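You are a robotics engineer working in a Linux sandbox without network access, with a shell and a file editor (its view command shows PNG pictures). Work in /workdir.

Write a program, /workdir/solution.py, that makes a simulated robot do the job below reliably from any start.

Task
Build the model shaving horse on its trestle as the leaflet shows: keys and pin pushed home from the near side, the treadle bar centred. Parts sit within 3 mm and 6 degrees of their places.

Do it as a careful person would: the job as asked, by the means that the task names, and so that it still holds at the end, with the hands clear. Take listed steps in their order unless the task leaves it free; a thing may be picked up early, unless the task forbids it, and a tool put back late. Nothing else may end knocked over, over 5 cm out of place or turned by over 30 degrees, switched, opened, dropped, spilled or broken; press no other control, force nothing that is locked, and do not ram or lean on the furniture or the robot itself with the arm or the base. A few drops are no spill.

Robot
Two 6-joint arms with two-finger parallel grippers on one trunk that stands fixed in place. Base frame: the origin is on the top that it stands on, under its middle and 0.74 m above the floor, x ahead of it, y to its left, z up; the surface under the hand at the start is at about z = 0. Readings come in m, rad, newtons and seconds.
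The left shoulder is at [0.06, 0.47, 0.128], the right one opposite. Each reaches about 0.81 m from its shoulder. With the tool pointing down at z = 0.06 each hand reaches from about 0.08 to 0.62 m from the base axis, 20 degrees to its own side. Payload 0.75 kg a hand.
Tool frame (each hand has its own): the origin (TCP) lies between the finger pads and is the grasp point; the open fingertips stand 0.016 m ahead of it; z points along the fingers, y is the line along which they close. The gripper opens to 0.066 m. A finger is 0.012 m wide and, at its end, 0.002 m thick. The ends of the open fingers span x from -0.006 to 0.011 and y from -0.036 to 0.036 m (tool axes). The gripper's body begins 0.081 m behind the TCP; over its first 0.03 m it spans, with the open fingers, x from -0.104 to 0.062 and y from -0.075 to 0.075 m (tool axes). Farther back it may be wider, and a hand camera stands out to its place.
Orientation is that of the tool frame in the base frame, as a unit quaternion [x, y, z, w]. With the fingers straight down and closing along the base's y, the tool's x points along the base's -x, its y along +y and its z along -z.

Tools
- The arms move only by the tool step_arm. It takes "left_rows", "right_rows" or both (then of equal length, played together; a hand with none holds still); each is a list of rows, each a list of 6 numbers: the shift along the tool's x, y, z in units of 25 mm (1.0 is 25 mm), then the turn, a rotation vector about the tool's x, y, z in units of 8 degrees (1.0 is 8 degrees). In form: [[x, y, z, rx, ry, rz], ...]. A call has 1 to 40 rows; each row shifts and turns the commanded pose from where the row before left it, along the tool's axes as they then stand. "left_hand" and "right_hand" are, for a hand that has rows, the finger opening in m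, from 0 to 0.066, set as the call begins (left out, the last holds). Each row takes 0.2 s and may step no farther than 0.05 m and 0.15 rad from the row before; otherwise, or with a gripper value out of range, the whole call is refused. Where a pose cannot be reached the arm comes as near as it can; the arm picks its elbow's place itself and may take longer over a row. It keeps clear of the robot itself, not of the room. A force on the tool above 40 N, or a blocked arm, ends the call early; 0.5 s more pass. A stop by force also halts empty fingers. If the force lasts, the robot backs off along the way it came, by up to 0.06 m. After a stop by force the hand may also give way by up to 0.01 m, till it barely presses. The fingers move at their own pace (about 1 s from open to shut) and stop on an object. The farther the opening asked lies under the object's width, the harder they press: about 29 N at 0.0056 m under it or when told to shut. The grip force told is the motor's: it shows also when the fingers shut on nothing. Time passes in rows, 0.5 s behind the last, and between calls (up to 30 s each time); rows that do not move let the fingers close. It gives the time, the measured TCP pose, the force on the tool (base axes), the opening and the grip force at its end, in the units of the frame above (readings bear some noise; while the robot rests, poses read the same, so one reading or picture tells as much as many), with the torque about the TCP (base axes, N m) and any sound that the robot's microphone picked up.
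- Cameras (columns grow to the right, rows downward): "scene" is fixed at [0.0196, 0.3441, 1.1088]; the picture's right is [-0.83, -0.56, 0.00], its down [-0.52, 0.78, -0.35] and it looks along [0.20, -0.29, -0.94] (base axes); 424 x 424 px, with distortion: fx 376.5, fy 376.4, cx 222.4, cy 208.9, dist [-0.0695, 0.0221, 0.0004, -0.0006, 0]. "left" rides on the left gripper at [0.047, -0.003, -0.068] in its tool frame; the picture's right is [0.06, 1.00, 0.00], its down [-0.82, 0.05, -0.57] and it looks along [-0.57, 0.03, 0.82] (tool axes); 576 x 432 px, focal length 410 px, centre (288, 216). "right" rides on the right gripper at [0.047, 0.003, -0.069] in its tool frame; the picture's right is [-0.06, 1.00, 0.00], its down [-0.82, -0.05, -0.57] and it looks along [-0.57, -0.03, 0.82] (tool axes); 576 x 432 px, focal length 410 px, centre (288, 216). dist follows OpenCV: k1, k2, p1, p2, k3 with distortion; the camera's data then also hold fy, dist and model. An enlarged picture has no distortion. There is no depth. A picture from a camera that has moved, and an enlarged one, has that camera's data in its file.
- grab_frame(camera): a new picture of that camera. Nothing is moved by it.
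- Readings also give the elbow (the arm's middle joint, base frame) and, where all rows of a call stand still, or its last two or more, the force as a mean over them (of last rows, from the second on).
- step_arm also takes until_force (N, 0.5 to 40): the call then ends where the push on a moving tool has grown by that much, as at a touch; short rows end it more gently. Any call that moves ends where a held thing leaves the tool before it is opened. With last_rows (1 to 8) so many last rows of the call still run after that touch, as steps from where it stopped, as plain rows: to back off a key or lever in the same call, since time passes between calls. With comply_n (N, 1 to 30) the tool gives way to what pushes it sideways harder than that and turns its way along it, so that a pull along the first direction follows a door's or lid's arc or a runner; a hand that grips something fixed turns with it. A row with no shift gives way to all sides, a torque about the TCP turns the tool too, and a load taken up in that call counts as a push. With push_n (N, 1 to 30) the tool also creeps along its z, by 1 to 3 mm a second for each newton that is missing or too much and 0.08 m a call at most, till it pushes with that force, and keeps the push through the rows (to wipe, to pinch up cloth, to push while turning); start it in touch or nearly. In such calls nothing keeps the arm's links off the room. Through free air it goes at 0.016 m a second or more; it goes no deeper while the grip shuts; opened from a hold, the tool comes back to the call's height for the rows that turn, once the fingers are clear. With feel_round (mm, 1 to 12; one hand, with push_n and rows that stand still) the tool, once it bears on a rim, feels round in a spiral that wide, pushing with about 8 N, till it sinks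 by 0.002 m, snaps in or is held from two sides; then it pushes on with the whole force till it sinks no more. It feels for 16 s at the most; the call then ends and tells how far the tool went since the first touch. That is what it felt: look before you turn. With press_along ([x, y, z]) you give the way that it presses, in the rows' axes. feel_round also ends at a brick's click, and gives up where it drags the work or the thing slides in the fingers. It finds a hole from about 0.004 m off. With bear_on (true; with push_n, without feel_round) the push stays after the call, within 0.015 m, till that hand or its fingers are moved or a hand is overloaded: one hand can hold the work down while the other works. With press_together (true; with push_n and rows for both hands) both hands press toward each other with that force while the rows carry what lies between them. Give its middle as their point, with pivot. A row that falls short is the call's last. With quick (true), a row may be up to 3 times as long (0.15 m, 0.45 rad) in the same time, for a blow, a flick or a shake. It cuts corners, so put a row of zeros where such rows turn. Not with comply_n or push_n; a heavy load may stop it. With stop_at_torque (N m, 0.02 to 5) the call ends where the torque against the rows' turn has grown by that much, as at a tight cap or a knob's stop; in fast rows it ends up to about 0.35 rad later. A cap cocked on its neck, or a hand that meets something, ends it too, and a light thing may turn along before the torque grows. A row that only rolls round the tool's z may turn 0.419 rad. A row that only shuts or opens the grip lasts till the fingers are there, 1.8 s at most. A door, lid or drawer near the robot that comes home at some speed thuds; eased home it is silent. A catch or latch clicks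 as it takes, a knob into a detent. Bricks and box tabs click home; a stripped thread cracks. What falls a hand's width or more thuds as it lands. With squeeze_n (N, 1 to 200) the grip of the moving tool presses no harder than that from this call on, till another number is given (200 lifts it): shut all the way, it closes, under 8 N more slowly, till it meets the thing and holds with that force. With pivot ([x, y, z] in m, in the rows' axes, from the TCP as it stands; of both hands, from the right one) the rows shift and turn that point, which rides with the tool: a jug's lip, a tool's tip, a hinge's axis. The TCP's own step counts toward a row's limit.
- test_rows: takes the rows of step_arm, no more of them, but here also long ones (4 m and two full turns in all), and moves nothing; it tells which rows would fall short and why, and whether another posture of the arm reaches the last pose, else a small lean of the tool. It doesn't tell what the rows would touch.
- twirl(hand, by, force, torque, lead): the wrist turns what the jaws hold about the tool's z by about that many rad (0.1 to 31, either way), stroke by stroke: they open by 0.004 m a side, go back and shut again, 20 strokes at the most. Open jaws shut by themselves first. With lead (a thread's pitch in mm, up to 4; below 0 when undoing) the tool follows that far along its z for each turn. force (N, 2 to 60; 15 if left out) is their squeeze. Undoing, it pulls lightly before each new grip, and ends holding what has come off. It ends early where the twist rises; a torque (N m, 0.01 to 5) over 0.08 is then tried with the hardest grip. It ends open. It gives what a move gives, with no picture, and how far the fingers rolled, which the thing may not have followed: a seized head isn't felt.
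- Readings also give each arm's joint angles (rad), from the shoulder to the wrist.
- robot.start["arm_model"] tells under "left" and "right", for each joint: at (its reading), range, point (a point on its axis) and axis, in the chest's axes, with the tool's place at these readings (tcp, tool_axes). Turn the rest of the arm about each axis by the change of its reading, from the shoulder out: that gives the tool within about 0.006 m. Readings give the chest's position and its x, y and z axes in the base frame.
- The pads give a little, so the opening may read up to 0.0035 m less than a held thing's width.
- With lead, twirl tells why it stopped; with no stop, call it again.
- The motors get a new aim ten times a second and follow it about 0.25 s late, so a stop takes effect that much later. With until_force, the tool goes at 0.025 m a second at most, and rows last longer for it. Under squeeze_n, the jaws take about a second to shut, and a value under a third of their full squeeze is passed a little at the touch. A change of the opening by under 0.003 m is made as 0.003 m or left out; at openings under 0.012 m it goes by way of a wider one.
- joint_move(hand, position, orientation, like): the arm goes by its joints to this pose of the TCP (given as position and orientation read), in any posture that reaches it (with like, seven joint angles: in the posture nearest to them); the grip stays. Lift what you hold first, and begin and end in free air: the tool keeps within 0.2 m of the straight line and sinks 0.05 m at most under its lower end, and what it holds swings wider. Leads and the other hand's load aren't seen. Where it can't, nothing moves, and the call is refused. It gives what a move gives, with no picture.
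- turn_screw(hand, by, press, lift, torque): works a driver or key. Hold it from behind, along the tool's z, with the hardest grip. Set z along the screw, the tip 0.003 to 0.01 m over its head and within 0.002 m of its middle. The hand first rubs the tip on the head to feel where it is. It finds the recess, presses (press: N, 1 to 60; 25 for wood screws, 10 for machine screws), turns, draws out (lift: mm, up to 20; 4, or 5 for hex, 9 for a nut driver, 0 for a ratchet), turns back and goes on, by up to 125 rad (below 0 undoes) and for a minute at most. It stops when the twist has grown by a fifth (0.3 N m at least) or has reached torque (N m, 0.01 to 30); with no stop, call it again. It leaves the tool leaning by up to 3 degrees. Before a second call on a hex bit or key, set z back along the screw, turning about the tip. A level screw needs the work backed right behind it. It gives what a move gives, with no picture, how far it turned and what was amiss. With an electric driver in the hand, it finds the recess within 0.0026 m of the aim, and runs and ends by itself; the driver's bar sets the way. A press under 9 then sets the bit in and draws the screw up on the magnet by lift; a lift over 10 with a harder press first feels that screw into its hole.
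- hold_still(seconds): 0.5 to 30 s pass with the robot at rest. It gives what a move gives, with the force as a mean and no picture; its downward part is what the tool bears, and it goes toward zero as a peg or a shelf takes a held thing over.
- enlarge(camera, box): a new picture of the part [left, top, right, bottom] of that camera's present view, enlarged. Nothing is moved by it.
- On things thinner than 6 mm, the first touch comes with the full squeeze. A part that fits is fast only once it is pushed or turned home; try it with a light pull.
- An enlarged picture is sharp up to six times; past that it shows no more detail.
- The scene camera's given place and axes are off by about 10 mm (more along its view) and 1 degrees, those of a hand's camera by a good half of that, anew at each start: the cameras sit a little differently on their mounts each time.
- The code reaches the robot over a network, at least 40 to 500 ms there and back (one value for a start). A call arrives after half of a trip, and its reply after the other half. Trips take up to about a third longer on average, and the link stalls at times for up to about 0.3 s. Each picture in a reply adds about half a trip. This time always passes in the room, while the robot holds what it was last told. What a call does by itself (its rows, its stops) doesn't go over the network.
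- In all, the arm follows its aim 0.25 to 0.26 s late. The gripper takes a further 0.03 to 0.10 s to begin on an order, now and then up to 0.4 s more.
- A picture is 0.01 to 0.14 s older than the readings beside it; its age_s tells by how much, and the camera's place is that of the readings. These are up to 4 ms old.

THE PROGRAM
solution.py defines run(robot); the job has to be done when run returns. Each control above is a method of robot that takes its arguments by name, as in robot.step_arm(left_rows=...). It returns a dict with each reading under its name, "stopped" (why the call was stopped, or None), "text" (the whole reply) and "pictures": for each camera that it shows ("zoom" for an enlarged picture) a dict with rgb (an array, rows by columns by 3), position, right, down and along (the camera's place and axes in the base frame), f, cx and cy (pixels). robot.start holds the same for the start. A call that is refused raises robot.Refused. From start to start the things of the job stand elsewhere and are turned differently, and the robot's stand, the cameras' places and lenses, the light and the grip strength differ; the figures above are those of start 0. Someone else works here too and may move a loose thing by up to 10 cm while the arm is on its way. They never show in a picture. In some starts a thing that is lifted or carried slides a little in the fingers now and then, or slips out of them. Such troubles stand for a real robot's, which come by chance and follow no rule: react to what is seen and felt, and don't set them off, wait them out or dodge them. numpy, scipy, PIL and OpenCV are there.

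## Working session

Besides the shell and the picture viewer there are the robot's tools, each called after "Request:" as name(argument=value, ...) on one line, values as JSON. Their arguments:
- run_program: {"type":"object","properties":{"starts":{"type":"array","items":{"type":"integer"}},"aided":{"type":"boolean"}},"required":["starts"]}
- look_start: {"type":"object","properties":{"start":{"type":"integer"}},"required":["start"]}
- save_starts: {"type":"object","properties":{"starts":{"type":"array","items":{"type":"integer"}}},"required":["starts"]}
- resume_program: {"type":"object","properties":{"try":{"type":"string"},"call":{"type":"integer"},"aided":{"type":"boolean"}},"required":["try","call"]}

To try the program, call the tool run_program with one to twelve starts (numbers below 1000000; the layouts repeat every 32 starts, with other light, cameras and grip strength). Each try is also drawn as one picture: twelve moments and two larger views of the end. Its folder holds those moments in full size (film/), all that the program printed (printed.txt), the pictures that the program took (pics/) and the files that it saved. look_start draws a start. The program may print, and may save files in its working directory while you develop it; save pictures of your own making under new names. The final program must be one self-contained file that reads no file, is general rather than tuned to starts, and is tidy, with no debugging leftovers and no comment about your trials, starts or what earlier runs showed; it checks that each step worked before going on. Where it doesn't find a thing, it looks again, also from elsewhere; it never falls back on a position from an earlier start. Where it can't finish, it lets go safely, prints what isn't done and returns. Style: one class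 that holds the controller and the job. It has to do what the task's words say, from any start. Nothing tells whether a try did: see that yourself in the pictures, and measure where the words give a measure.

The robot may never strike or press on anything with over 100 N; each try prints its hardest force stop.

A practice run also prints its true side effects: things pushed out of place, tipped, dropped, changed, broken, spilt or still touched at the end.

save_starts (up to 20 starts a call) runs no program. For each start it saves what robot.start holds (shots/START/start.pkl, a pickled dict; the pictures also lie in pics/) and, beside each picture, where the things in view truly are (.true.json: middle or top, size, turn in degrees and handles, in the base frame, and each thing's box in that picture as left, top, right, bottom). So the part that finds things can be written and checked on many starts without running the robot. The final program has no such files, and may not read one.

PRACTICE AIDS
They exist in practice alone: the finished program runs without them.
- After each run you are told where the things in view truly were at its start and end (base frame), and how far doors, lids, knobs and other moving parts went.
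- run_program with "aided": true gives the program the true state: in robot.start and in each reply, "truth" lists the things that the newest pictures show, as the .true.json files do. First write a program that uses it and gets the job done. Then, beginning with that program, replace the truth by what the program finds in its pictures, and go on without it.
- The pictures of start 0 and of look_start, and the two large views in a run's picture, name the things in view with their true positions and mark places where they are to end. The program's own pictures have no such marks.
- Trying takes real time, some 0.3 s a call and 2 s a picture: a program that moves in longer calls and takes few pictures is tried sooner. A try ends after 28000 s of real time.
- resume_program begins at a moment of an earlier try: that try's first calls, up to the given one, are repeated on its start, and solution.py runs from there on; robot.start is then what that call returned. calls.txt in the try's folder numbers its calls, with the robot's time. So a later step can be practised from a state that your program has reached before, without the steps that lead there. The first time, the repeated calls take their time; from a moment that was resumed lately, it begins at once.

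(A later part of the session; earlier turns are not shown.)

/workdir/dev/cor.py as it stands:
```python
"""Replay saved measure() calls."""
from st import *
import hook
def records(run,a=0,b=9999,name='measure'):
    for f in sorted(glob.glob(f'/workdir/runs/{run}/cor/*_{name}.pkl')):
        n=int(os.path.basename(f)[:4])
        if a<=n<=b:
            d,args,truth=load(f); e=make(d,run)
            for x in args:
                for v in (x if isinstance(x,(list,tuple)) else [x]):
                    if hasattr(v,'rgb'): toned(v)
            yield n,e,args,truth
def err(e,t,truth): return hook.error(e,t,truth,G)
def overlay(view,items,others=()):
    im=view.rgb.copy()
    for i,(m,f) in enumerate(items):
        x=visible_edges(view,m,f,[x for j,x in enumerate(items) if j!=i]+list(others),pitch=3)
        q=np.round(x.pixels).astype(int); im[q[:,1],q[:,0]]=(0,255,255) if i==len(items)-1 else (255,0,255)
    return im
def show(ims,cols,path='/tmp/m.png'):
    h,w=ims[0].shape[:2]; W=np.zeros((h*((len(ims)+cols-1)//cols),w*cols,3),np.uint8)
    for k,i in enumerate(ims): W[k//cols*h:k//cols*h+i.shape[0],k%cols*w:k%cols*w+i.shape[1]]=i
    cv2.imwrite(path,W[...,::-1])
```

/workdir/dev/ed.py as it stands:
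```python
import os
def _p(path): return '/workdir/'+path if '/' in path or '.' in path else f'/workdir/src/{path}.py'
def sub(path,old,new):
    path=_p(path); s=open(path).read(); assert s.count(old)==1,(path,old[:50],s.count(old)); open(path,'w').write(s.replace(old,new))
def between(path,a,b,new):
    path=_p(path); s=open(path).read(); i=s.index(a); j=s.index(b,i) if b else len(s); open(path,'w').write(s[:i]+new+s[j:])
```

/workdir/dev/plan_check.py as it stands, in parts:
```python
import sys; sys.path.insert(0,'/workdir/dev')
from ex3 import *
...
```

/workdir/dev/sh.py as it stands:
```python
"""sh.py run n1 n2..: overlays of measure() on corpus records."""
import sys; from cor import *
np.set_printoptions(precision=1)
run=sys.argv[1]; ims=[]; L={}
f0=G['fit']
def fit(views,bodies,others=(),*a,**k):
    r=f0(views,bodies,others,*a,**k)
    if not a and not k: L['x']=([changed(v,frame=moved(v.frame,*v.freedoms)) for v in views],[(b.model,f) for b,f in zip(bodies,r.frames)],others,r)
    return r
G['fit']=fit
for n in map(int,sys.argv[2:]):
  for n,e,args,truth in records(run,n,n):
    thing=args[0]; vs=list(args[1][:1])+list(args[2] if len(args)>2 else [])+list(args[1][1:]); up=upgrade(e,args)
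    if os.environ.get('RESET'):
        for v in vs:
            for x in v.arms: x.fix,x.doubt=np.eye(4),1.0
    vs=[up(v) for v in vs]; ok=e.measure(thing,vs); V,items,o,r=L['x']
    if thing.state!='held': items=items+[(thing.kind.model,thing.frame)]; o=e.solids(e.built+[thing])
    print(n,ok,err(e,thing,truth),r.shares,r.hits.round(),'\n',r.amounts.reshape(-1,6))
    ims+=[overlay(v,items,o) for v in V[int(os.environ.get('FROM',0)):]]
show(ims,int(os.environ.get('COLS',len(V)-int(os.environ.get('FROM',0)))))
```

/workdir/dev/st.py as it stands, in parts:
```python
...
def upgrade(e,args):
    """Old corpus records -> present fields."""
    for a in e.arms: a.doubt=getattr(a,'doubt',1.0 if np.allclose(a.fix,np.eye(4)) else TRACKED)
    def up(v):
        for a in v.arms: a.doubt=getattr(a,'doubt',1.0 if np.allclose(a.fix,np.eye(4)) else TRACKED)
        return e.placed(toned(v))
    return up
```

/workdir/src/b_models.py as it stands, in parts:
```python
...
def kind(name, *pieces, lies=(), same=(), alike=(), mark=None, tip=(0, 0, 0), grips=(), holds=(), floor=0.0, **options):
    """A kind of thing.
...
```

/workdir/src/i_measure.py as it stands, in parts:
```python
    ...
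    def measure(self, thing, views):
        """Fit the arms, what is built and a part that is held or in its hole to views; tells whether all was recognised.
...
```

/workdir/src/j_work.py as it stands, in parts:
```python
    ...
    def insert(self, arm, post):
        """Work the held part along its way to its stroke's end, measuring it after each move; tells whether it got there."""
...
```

View /tmp/m.png

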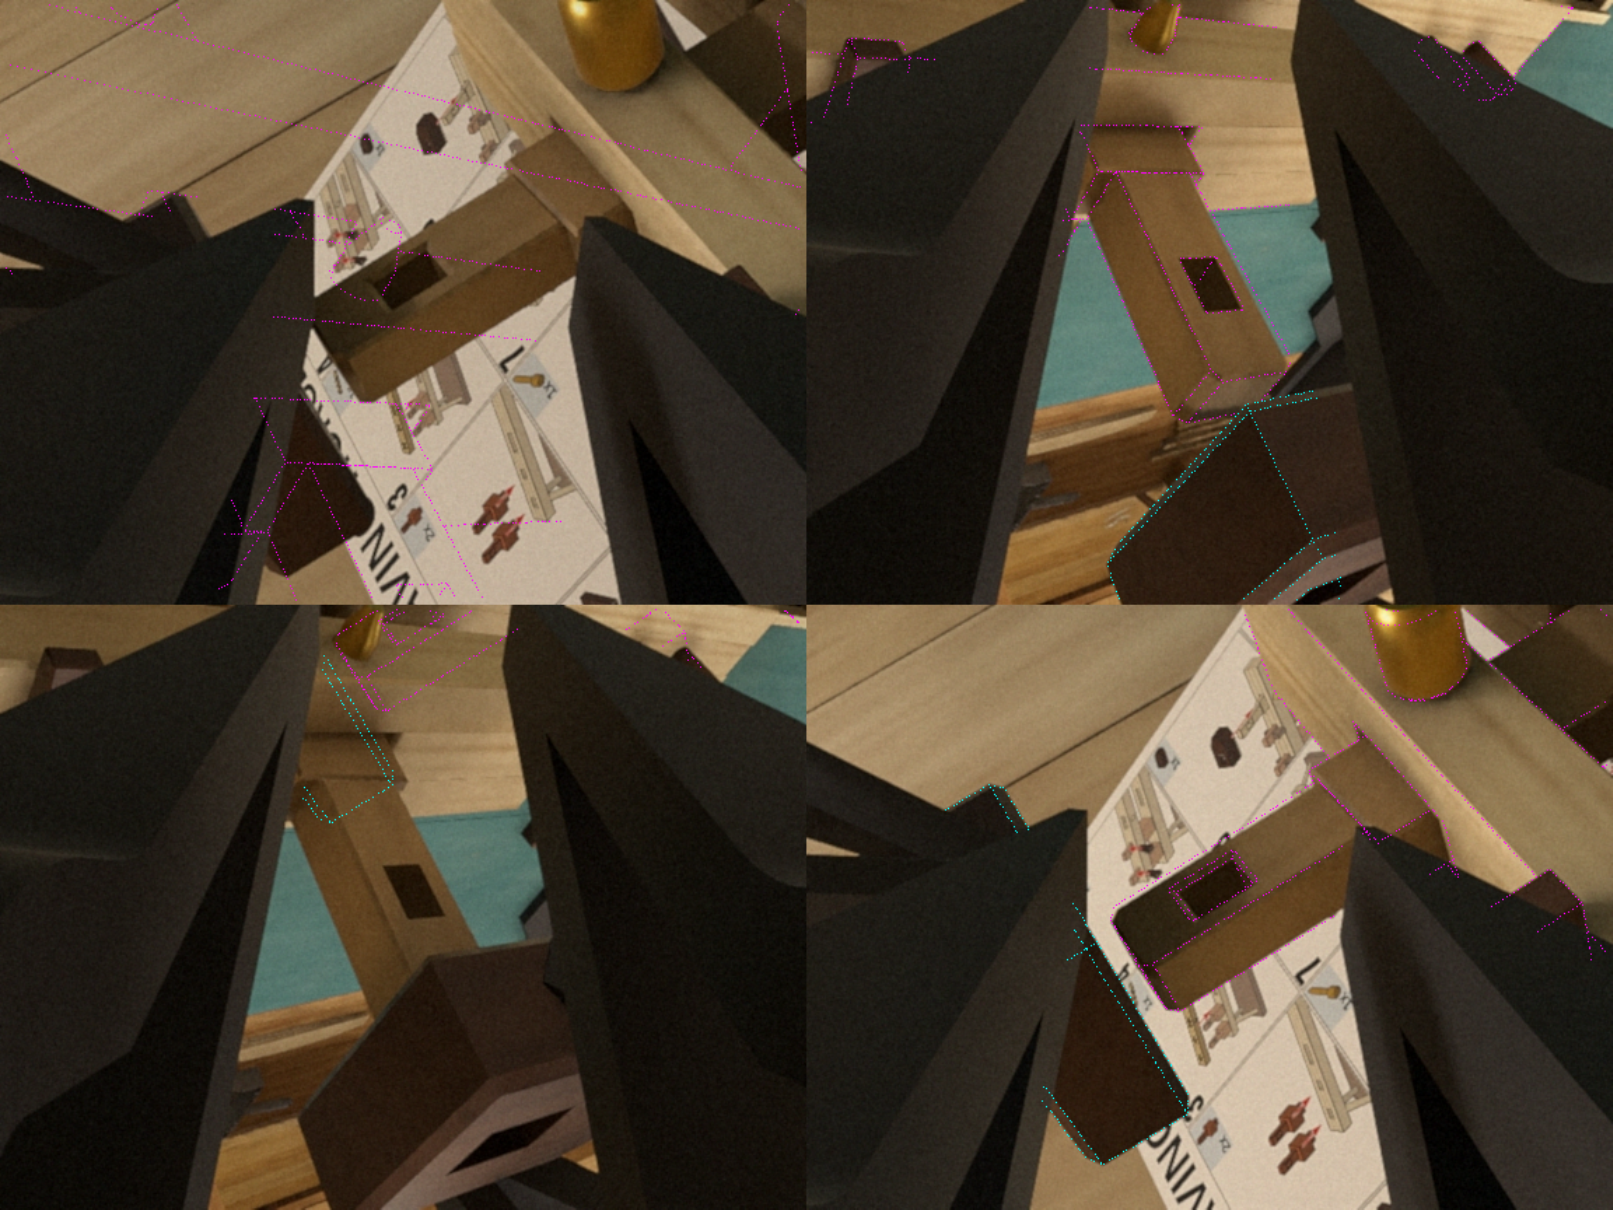

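```bash
cd /workdir && cat >> dev/cor.py <<'E'
def prepared(run,a,b):
    """Records with the views as the present code wants them."""
    prev=None
    for n,e,args,truth in records(run,a-8,b):
        vs=list(args[1])
        if len(args)>2 and args[2] and prev is not None:
            w=prev; w.arm=e.arms[w.arm.name=='right']; vs.insert(1,w)
        prev=args[1][-1]
        if n<a: continue
        up=upgrade(e,args)
        if os.environ.get('RESET'):
            for v in vs:
                for x in v.arms: x.fix,x.doubt=np.eye(4),1.0
            for x in e.arms: x.fix=np.eye(4)
        yield n,e,args[0],[up(v) for v in vs],truth
E
cat > dev/ev.py <<'E'
"""Evaluate measure() on the corpus, from the recorded state with fixes forgotten (RESET=1) or as recorded."""
import sys,time; from cor import *
np.set_printoptions(precision=1)
for e_ in os.environ.get('SET','').split(';'): exec(e_,G)
a,b=int(sys.argv[1]),int(sys.argv[2]); want=os.environ.get('N',''); E={}
for run in sys.argv[3:]:
  out=[]
  for n,e,thing,vs,truth in prepared(run,a,b):
    tag=str(len(vs)) if thing.state=='held' else 'c'
    if want and tag not in want: continue
    if thing.kind.name.split()[-1] not in os.environ.get('K',thing.kind.name): continue
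    ok=e.measure(thing,vs); r=err(e,thing,truth)
    if r is None: continue
    if ok: E.setdefault((run[9:],thing.kind.name[:7],tag),[]).append(r)
    if not ok or np.linalg.norm(r)>float(os.environ.get('TH',2)): out.append(f"{n}{thing.kind.name[:2]}{tag}{'' if ok else '!'}{r}".replace('  ',' ').replace('[ ','[').replace(' ]',']'))
  print(run,' '.join(out))
for k,v in E.items(): print(*k,len(v),'mean',np.mean(v,0),'sd',np.std(v,0))
E
python3 - <<'E'
import sys; sys.path.insert(0,'/workdir/dev')
from ed import *
between('dev/sh.py','  for n,e,args,truth in','    if thing.state!=','''  for n,e,thing,vs,truth in prepared(run,n,n):
    ok=e.measure(thing,vs); V,items,o,r=L['x']
''')
sub('dev/sh.py',",r.hits.round(),'\\n',r.amounts.reshape(-1,6))",",r.hits.sum(1).round(),r.hits[:,-1].round(),r.amounts.reshape(-1,6)[:len(V)].ravel())")
E
cd dev; RESET=1 timeout 550 python3 ev.py 0 1350 034_start98 > /tmp/o1 & RESET=1 timeout 550 python3 ev.py 0 900 034_start96 034_start101 034_start104 > /tmp/o2; wait; cat /tmp/o1 /tmp/o2
```

```text
034_start98 123ri2[-2.5 1.2 -0.6] 624le3[-0.7 4.3 -1.] 631le3[-0.5 2. -0.6] 656le2[-1.7 2. -1.1] 673le3[-1.8 0.6 -2.6] 693le3[-2.1 1.2 -3.4] 706le3[-1.6 0.4 2.5] 712le3[-1.4 3.2 5.7] 732le3[-0.4 2.2 3.9] 744le3[-0.3 -0.  2.2] 750le3[1.1 0.5 2.7] 753le2[-3.7 0.8 1.6] 762lec[-1.3 0.2 -2.3] 864pi2[0.7 -1.5 2.] 901tr2[-0.9 -2. -1.2] 961tr3[-0.9 -2.6 -0.6] 967tr3[-2.7 -1.8 -0.4] 996tr2[-2.3 0.7 -1.] 997tr3[-2.6 -0.5 -0.9] 1000tr2[-2.2 -0.7 -0.9] 1016tr2[-2.2 0.7 -1.7] 1017tr3[-1.4 0.9 -1.2] 1083he3[-0.1 2.5 0.8] 1098he3[-1.6 2.8 -1.7] 1110he2[-1.2 2.7 0.3] 1113he3[-1.6 3.3 -2.9] 1128he3[-1.1 3.1 0.9] 1132he2[-2.3 3.2 1.1] 1135he3[-1.8 2.9 -1.5] 1148he3[-1.4 3. -0.6] 1152he2[-1.7 2.2 0.3] 1156he3[-1.4 3. -2.7] 1170he3[-1.1 3.7 -2.4] 1182he2[-1.1 3.  1.3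] 1185he3[-1.5 2.9 -1.9] 1195he2[-1.6 1.3 0.8] 1198he3[-0.6 3.1 -1.3] 1210he2[-1.9 3.3 1.] 1213he3[-1.1 2.2 -3.1] 1223he2[-1.1 1.7 0.3] 1227he3[-0.8 2.8 -2.6] 1233he2[-1.6 3.1 1.6] 1237he3[-1.3 3. -0.6] 1245he2[-0.5 2.3 0.8] 1248he3[-1.  2.4 0.7] 1252he2[-1.8 2.9 1.6] 1255he3[-1.4 2.5 -1.7] 1268he3[-1.  1.7 -1.1] 1276he2[-1.1 2.3 0.6] 1289he3[-0.8 2.3 -1.3] 1293he2[-0.9 2.9 1.] 1296he3[-2.  3.1 -1.2] 1305he3[-1.2 2.4 0.4] 1311he2[-1.7 3.1 1.3] 1314he3[-1.4 3.5 -1.7] 1317he2[-2.1 1.1 0.] 1320he3[-0.8 2.6 -0.1] 1323he2[-2.  3.5 1.2] 1327he3[-2.  3. -3.2] 1339he2[-2.2 1.1 0.8] 1342he3[-1.2 1.7 -2.] 1346he2[-2.9 2.6 1.6] 1349he3[-1.7 2.5 0.6]
98 riser 2 14 mean [-0.7  0.1  0.4] sd [0.7 0.5 0.4]
98 riser c 2 mean [-0.1 -0.3  0.2] sd [0.4 0.1 0. ]
98 bridge 2 10 mean [-0.1  0.4 -0.2] sd [0.4 0.4 0.4]
98 bridge c 1 mean [-1.2 -0.1  1.1] sd [0. 0. 0.]
98 key 2 18 mean [-0.7 -0.2 -0.1] sd [0.5 0.5 0.3]
98 key 3 8 mean [-0.9 -0.5 -0.2] sd [0.6 0.4 0.3]
98 key c 4 mean [-0.3  0.1 -0.5] sd [0.2 0.2 0.4]
98 lever 2 23 mean [-0.7  0.5 -0.1] sd [1.  0.5 0.7]
98 lever 3 20 mean [-0.7  1.2  0.4] sd [0.8 1.  2.1]
98 lever c 2 mean [-1.3  0.2 -1.5] sd [0.  0.1 0.8]
98 pin 2 10 mean [-0.2 -0.4  0.9] sd [0.6 0.6 0.6]
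98 pin c 1 mean [-0.1  0.2  0.5] sd [0. 0. 0.]
98 treadle 2 17 mean [-0.9 -0.4 -0.4] sd [1.  0.7 0.7]
98 treadle 3 17 mean [-0.8 -0.6 -0.3] sd [1.  0.8 0.6]
98 treadle c 3 mean [-0.8 -0.1  0.1] sd [0.1 0.9 0.3]
98 head 2 25 mean [-1.5  2.   0.8] sd [0.6 0.9 0.4]
98 head 3 25 mean [-1.2  2.7 -1.2] sd [0.4 0.6 1.3]
034_start96 382br3[1.8 -1.2 -0.3] 443br2[0.6 -3.3 -2.2]
034_start101 198ri3[0.5 -0.8 2.7] 236ri3[0.4 -0.3 2.2]
034_start104 131ri2[-0.5 -1.8 1.2] 387br2[3.5 -0.4 -1.] 395br2[4.1 -0.6 -1.] 401br2[2.8 -1.1 -1.] 415br3[3.4 -0.1 -0.7] 421br2[3.6 -0.5 -1.1] 422br3[4.1 -0.3 -0.2] 435br2[2.9 -0.4 -0.5] 459br3[2.2 -0.8 -0.5] 485br3[2.3 -1. -0.4] 525br2[-2.4 -1.6 -0.4] 528br2[-1. -2. -1.2]
96 riser 2 11 mean [-0.8 -0.3  0.3] sd [0.5 0.5 0.2]
96 riser c 2 mean [-0.  -0.   0.2] sd [0.4 0.1 0. ]
96 riser 3 7 mean [-0.2 -0.  -0.2] sd [0.6 0.3 0.7]
96 bridge 2 35 mean [ 0.4 -0.6 -0.6] sd [0.6 0.6 0.5]
96 bridge 3 13 mean [ 0.9 -0.5 -0.4] sd [0.4 0.6 0.3]
96 bridge c 1 mean [-1.5 -0.7  0.4] sd [0. 0. 0.]
101 riser 2 12 mean [-0.  -0.   0.4] sd [0.6 0.4 0.4]
101 riser c 2 mean [0.1 0.1 0.4] sd [0.2 0.2 0.3]
101 riser 3 5 mean [ 0.5 -0.3  1.4] sd [0.2 0.3 1.1]
101 bridge 2 11 mean [ 0.2  0.2 -0.2] sd [0.7 0.5 0.4]
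101 bridge c 1 mean [0.1 0.4 0.6] sd [0. 0. 0.]
104 riser 2 9 mean [-0.4 -1.5  0.5] sd [0.2 0.3 0.4]
104 riser c 2 mean [ 0.3 -1.2  0.4] sd [0.3 0.3 0.3]
104 bridge 2 30 mean [ 0.7 -0.9 -0.6] sd [1.5 0.5 0.3]
104 bridge 3 13 mean [ 1.2 -0.8 -0.3] sd [1.4 0.4 0.5]
104 bridge c 1 mean [-1.8 -0.8  0.2] sd [0. 0. 0.]
```

```bash
cd /workdir; wc -l src/*.py dev/hook.py; cat mk.sh; cat dev/hook.py
```

```text
   239 src/a_geometry.py
   126 src/b_models.py
   241 src/c_vision.py
   160 src/c_vision2.py
   218 src/d_arm.py
   278 src/f_class.py
   243 src/g_survey.py
   131 src/h_plan.py
   178 src/i_measure.py
   285 src/j_work.py
   162 dev/hook.py
  2261 total
#!/bin/bash
# mk.sh            -> final solution.py;  mk.sh "opts" -> dev build with hooks
cd /workdir; cat src/*.py > solution.py
if [ $# -gt 0 ]; then printf '\nimport sys; sys.path.insert(0,"/workdir/dev"); import hook; hook.install(globals(),dict(%s))\n' "$1" >> solution.py; fi
timeout 100 python3 -c "exec(open('solution.py').read())"
"""Dev harness: logs, saves overlays and checkpoints around the real solution code."""
import sys,os,io,glob,time,pickle,traceback
import numpy as np
def error(s,t,truth,G):
    d=truth['things'] if isinstance(truth,dict) else truth
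    T=[x for x in d if x['name']=='model trestle']
    if not T: return None
    a=np.radians(T[0]['yaw']); R=np.array([[np.cos(a),np.sin(a),0],[-np.sin(a),np.cos(a),0],[0,0,1]]); c=np.array(T[0]['centre'])*[1,1,0]
    est=G['place'](G['inverse'](s.trestle.frame)@t.frame,t.kind.model.middle)
    if abs((G['yaw_of'](s.trestle.frame)-a+np.pi)%(2*np.pi)-np.pi)>1.5: R=R*np.array([[-1],[-1],[1]])
    e=min((est-R@(np.array(x['centre'])-c) for x in d if t.kind.name.split()[-1] in x['name']),key=np.linalg.norm,default=None)
    return None if e is None else e*1000
def versus(s,t,truth,G):
    e=error(s,t,truth,G); return '' if e is None else f' ERR {e}'
def install(G,opts):
    B=G['HorseBuilder']; cv2=G['cv2']; MM=.001; DEG=np.pi/180
    np.set_printoptions(precision=1,suppress=True,linewidth=200)
    S=type('S',(),dict(n=opts.get('n0',0),t0=time.time(),depth=0,log=None,truth=[],k=0,last=None,views=0))
    def P(*a):
        if S.log is None: S.log=open('log.txt','w')
        print(f'[{S.n} {time.time()-S.t0:.0f}s]'+' '*S.depth,*a,file=S.log); S.log.flush()
    class Spy:
        def __init__(s,r): s._r=r; s.start=r.start; s.Refused=r.Refused
        def __getattr__(s,n):
            def f(**k):
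                if time.time()-S.t0>opts.get('tmax',2400) or os.path.exists('/tmp/kill'): raise KeyboardInterrupt
                try: r=getattr(s._r,n)(**k); S.n+=1
                except s.Refused as e: S.n+=1; P('REFUSED',n,str(e)[:200]); raise
                if r.get('truth'): S.truth=r['truth']
                if r.get('stopped'): P('STOP',r['stopped'])
                for l in r.get('text','').split('\n'):
                    if any(w in l for w in('reach','leant','sound','heard','microphone')): P('TEXT',l[:220])
                return r
            return f
    def overlay(view,items,others=()):
        im=view.rgb.copy()
        for i,(m,f) in enumerate(items):
            e=G['visible_edges'](view,m,f,[x for j,x in enumerate(items) if j!=i]+list(others),pitch=3)
            q=np.round(e.pixels).astype(int); im[q[:,1],q[:,0]]=(0,255,255) if i==len(items)-1 else (255,0,255)
        return im
    bf=G['best_fit']
    def best_fit(views,bodies,others=(),*a,**k):
        r=bf(views,bodies,others,*a,**k); S.last=r; S.args=(views,bodies,others); return r
    G['best_fit']=best_fit
    def shot(name):
        r=S.last; views,bodies,others=S.args; os.makedirs('ov',exist_ok=True); S.k+=1
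        ims=[overlay(v,[(b.model,f) for b,f in zip(bodies,r.frames)],others) for v in r.views]
        h=max(i.shape[0] for i in ims); ims=[np.pad(i,((0,h-i.shape[0]),(0,0),(0,0))) for i in ims]
        cv2.imwrite(f'ov/{S.k:03d}_{name}.jpg',np.concatenate(ims,1)[...,::-1],[1,92]); return f'#{S.k}'
    me=G['mouth_excess']
    def mouth(view,face):
        r=me(view,face); P(f'MOUTH {r/MM:.2f} eye {view.frame[:3,3]} face {face[:3,3]}',shot('mouth'))
        pickle.dump(dict(rgb=view.rgb,frame=view.frame,focal=view.focal,centre=view.centre,size=view.size,face=face,truth=S.truth),open(f'mouth{S.n}.pkl','wb')); return r
    G['mouth_excess']=mouth
    def fshot(s,t,vs):
        o=s.solids([t]); r=G['fit'](vs,[G['body'](t.kind.model,t.frame,G['freedom'](t.frame[:3,3],1e-5,1e-5))],o,2)
        S.last=r; S.args=(vs,[G['body'](t.kind.model,t.frame)],o); return shot('dep')+f' sh {r.share:.2f} hits {r.hits[:,0].round()}'
    def tw(a,b): t=G['twist_between'](a,b); return f'{t[:3]/MM}{t[3:]/DEG}'
    def brief(x):
        if hasattr(x,'drawn'): return x.name[0].upper()
        if hasattr(x,'state'): return f'{x.kind.name}:{x.state}'+('' if x.frame is None else f'@{x.frame[:3,3]*100}')
        if isinstance(x,(int,float,str,np.floating)): return f'{x:.4g}' if not isinstance(x,str) else x
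        return ''
    def wrap(name,after=None,enter=False):
        f=getattr(B,name)
        def g(self,*a,**k):
            if enter: P('>',name,*[b for b in map(brief,a) if b])
            pre={x.name:(self.tool(x),getattr(x,'grip',None)) for x in self.arms}
            S.depth+=enter; t=time.time()
            try: r=f(self,*a,**k)
            finally: S.depth-=enter
            m=after(self,r,pre,*a) if after else ''
            if m is not None: P('<' if enter else '-',name,r if isinstance(r,(bool,np.bool_)) else '',m,f'({time.time()-t:.0f}s)' if time.time()-t>6 else '')
            return r
        setattr(B,name,g)
    for n in('explore','search','inspect','pick','put_down','insert','release','build'): wrap(n,enter=True)
    wrap('check',lambda s,r,p,t,*a:f'{brief(t)} depth {t.depth/MM:.1f}')
    for n in('pinch','examine'): wrap(n,enter=True)
    wrap('find_trestle',lambda s,r,p:f'{shot("tre")} sh {S.last.share:.2f} {s.trestle.frame[:2,3]*100} {G["yaw_of"](s.trestle.frame)/DEG:.1f}')
    wrap('squeeze',lambda s,r,p,a:f'gap {a.gap/MM:.1f}')
    wrap('find_depth',lambda s,r,p,t,vs:f'{fshot(s,t,vs)} depth {t.depth/MM:.1f}')
    wrap('find',lambda s,r,p,t,v:brief(t))
    wrap('travel',lambda s,r,p,a,*x:None if r else brief(a))
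    wrap('watch',lambda s,r,p,a,*x:None if r else brief(a))
    wrap('look_on',lambda s,r,p,a,t,f,ps:'NONE' if r is None else f'spread {r.spread/MM:.2f} eyes '+' '.join(str(((G["tool_at"](s.other(a).chain,q)@s.other(a).mount)[:3,3]-f)*100) for q in r.stands))
    wrap('learn_arms',lambda s,r,p,*a:f'{s.trestle.frame[:2,3]*100} {G["yaw_of"](s.trestle.frame)/DEG:.1f}')
    wrap('find_walls',lambda s,r,p,*a:f'{s.walls*100}')
    wrap('locate',lambda s,r,p,t,v,f:f'{shot("loc")} sh {r.share:.2f} col {r.colour:.2f} m {r.merit:.0f} d {tw(f,r.frames[0])} arm {tw(s.tool(v.arm),r.fix@s.tool(v.arm))}')
    wrap('fit_grip',lambda s,r,p,a,v,*x:None if a.grip is p[a.name][1] and S.last.share>.6 else f'sh {S.last.share:.2f} gap {a.gap*1000:.1f} {tw(p[a.name][1],a.grip)}'+shot("grip"))
    wrap('fit_load',lambda s,r,p,a,v:None if S.last.share>.72 and G['gap_between'](p[a.name][0],s.tool(a))[0]<.001 else f'sh {S.last.share:.2f} {tw(p[a.name][0],s.tool(a))}')
    wrap('fit_camera',lambda s,r,p,v,*x:f'{brief(v.arm)} {shot("cam") if S.last.share<0.6 or opts.get("all") else ""} sh {S.last.share:.2f} {tw(p[v.arm.name][0],s.tool(v.arm))}')
    wrap('fit_all',lambda s,r,p,t,vs,*a:None if t.state!='held' and r else f'{shot("all")} sh {S.last.share:.2f}/{S.last.shares[-1]:.2f} hits {S.last.hits[:,-1].round()}{S.last.hits[:,:-1].sum(1).round()} arm {tw(p[vs[0].arm.name][0],s.tool(vs[0].arm))}')
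    wrap('glide',lambda s,r,p,a,t,*x:f'{brief(a)} by {(t[:3,3]-p[a.name][0][:3,3])/MM} left {tw(s.tool(a),t)}')
    wrap('wiggle',lambda s,r,p,a,t,*x:f'{brief(a)} r {x[1]/MM:.1f} left {tw(s.tool(a),t)}')
    wrap('approach',lambda s,r,p,a,t,*x:f'{brief(a)} left {tw(s.tool(a),t)}')
    def prog(s,r,p,t):
        w=s.on_way(t.stroke,r[0]); K=s.trestle.frame[:3,:3].T
        return f'depth {r[0]/MM:.1f} off {K@(G["place"](t.frame,t.kind.tip)-G["place"](w,t.kind.tip))/MM} ang {K@G["twist_between"](w,t.frame)[3:]/DEG}{versus(s,t,S.truth,G)}'
    wrap('progress',prog)
    def plan(s,r,p,t,*a):
        if not np.isfinite(r.cost): return brief(t)+' NONE'
        T=t.frame@r.grip.tools[0]
        return f'{brief(t)} {brief(r.arm)} cost {r.cost:.1f} at {r.grip.tools[0][:3,3]/MM} z {T[:3,2]} w {r.grip.widths[0]/MM:.0f} '+(f'side {r.stroke.side} end {r.stroke.end/MM:.0f}' if r.stroke else 'relay')
    wrap('plan',plan); wrap('plan_onward',plan)
    fo=B.follow; S.moves=[]
    def follow(self,arm,postures,*a,**k):
        j0=arm.joints; r=fo(self,arm,postures,*a,**k)
        S.moves.append(dict(n=S.n,arm=arm.name,by=sys._getframe(1).f_code.co_name,j0=j0,j=arm.joints,aim=arm.aim,way=arm.way,cmd=arm.aim-self.lag(arm,arm.aim),slack=arm.slack,load=arm.load.kind.name if arm.load else '',depth=getattr(arm.load,'depth',0),stop=r,path=np.array(postures)[-6:]))
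        return r
    B.follow=follow
    kinds={k.name:k for k in G['KIT']}
    class Pk(pickle.Pickler):
        def persistent_id(s,o):
            if isinstance(o,G['Record']) and hasattr(o,'rests'): return o.name
    class Un(pickle.Unpickler):
        def persistent_load(s,n): return kinds[n]
    def dump(name):
        f=getattr(B,name)
        def g(self,*a):
            strip=lambda x: G['changed'](x,tone=None) if hasattr(x,'tone') else [strip(y) for y in x] if isinstance(x,list) else x
            os.makedirs('cor',exist_ok=True)
            Pk(open(f'cor/{S.n:04d}_{name}.pkl','wb')).dump(({k:v for k,v in vars(self).items() if k!='robot'},[strip(x) for x in a],S.truth))
            return f(self,*a)
        setattr(B,name,g)
    if opts.get('cor'): dump('measure'); dump('locate')
    fl=B.find_leaflet
    def find_leaflet(self,views):
        self.robot.hold_still(seconds=0.5); d={k:v for k,v in vars(self).items() if k!='robot'}
        Pk(open('views.pkl','wb')).dump((d,[G['changed'](v,tone=None) for v in views],S.truth)); return fl(self,views)
    B.find_leaflet=find_leaflet
    adv=B.advance
    def advance(self,number):
        step=G['LEAFLET_STEPS'][number-1]
        S.n0=S.n; self.robot.hold_still(seconds=0.5)
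        if S.truth: pickle.dump(S.truth,open(f'truth{S.n}.pkl','wb'))
        Pk(open(f'state{S.n}.pkl','wb')).dump({k:v for k,v in vars(self).items() if k!='robot'}); P('=== checkpoint',S.n,step.kind.name)
        if os.path.exists('/tmp/stop') or number>opts.get('upto',99) or sum(t.failures for t in self.things)>opts.get('fails',5): raise KeyboardInterrupt
        return adv(self,number)
    B.advance=advance
    def run(robot):
        spy=Spy(robot); os.environ['OMP_NUM_THREADS']='1'; cv2.setNumThreads(1)
        try:
            if opts.get('state'):
                e=B.__new__(B); vars(e).update(Un(open(opts['state'],'rb')).load()); e.robot=spy
                pics=Un(open(os.path.dirname(opts['state'])+'/start.pkl','rb')).load(); spy.start=pics
                pickle.dump(pics,open('start.pkl','wb'))
                B.explore=lambda s:True
                for t in e.things: t.pinches=getattr(t,'pinches',0)
                for a in e.arms: a.slack=getattr(a,'slack',np.zeros((2,6)))
                if 'built' in vars(e):
                    old=vars(e).pop('built'); e.trestle.state='built'; e.parts=old+[None]*(13-len(old))
                    for t in old[1:]: t.stroke=G['Record'](side=1,home=0,end=0.0); t.depth=0.0
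                for t,st in zip(e.parts[1:],G['LEAFLET_STEPS']):
                    if t is not None and getattr(t,'stroke',None): t.stroke.step=st
            else:
                pickle.dump(robot.start,open('start.pkl','wb')); e=B(spy)
            if 'main' in opts: opts['main'](e,P,S)
            else: e.run()
        except KeyboardInterrupt: P('stopped')
        except Exception: P(traceback.format_exc()); print('CRASH')
        P('END'); pickle.dump(S.moves,open('moves.pkl','wb'))
    G['run']=run; G['Un']=Un; S.G=G
```

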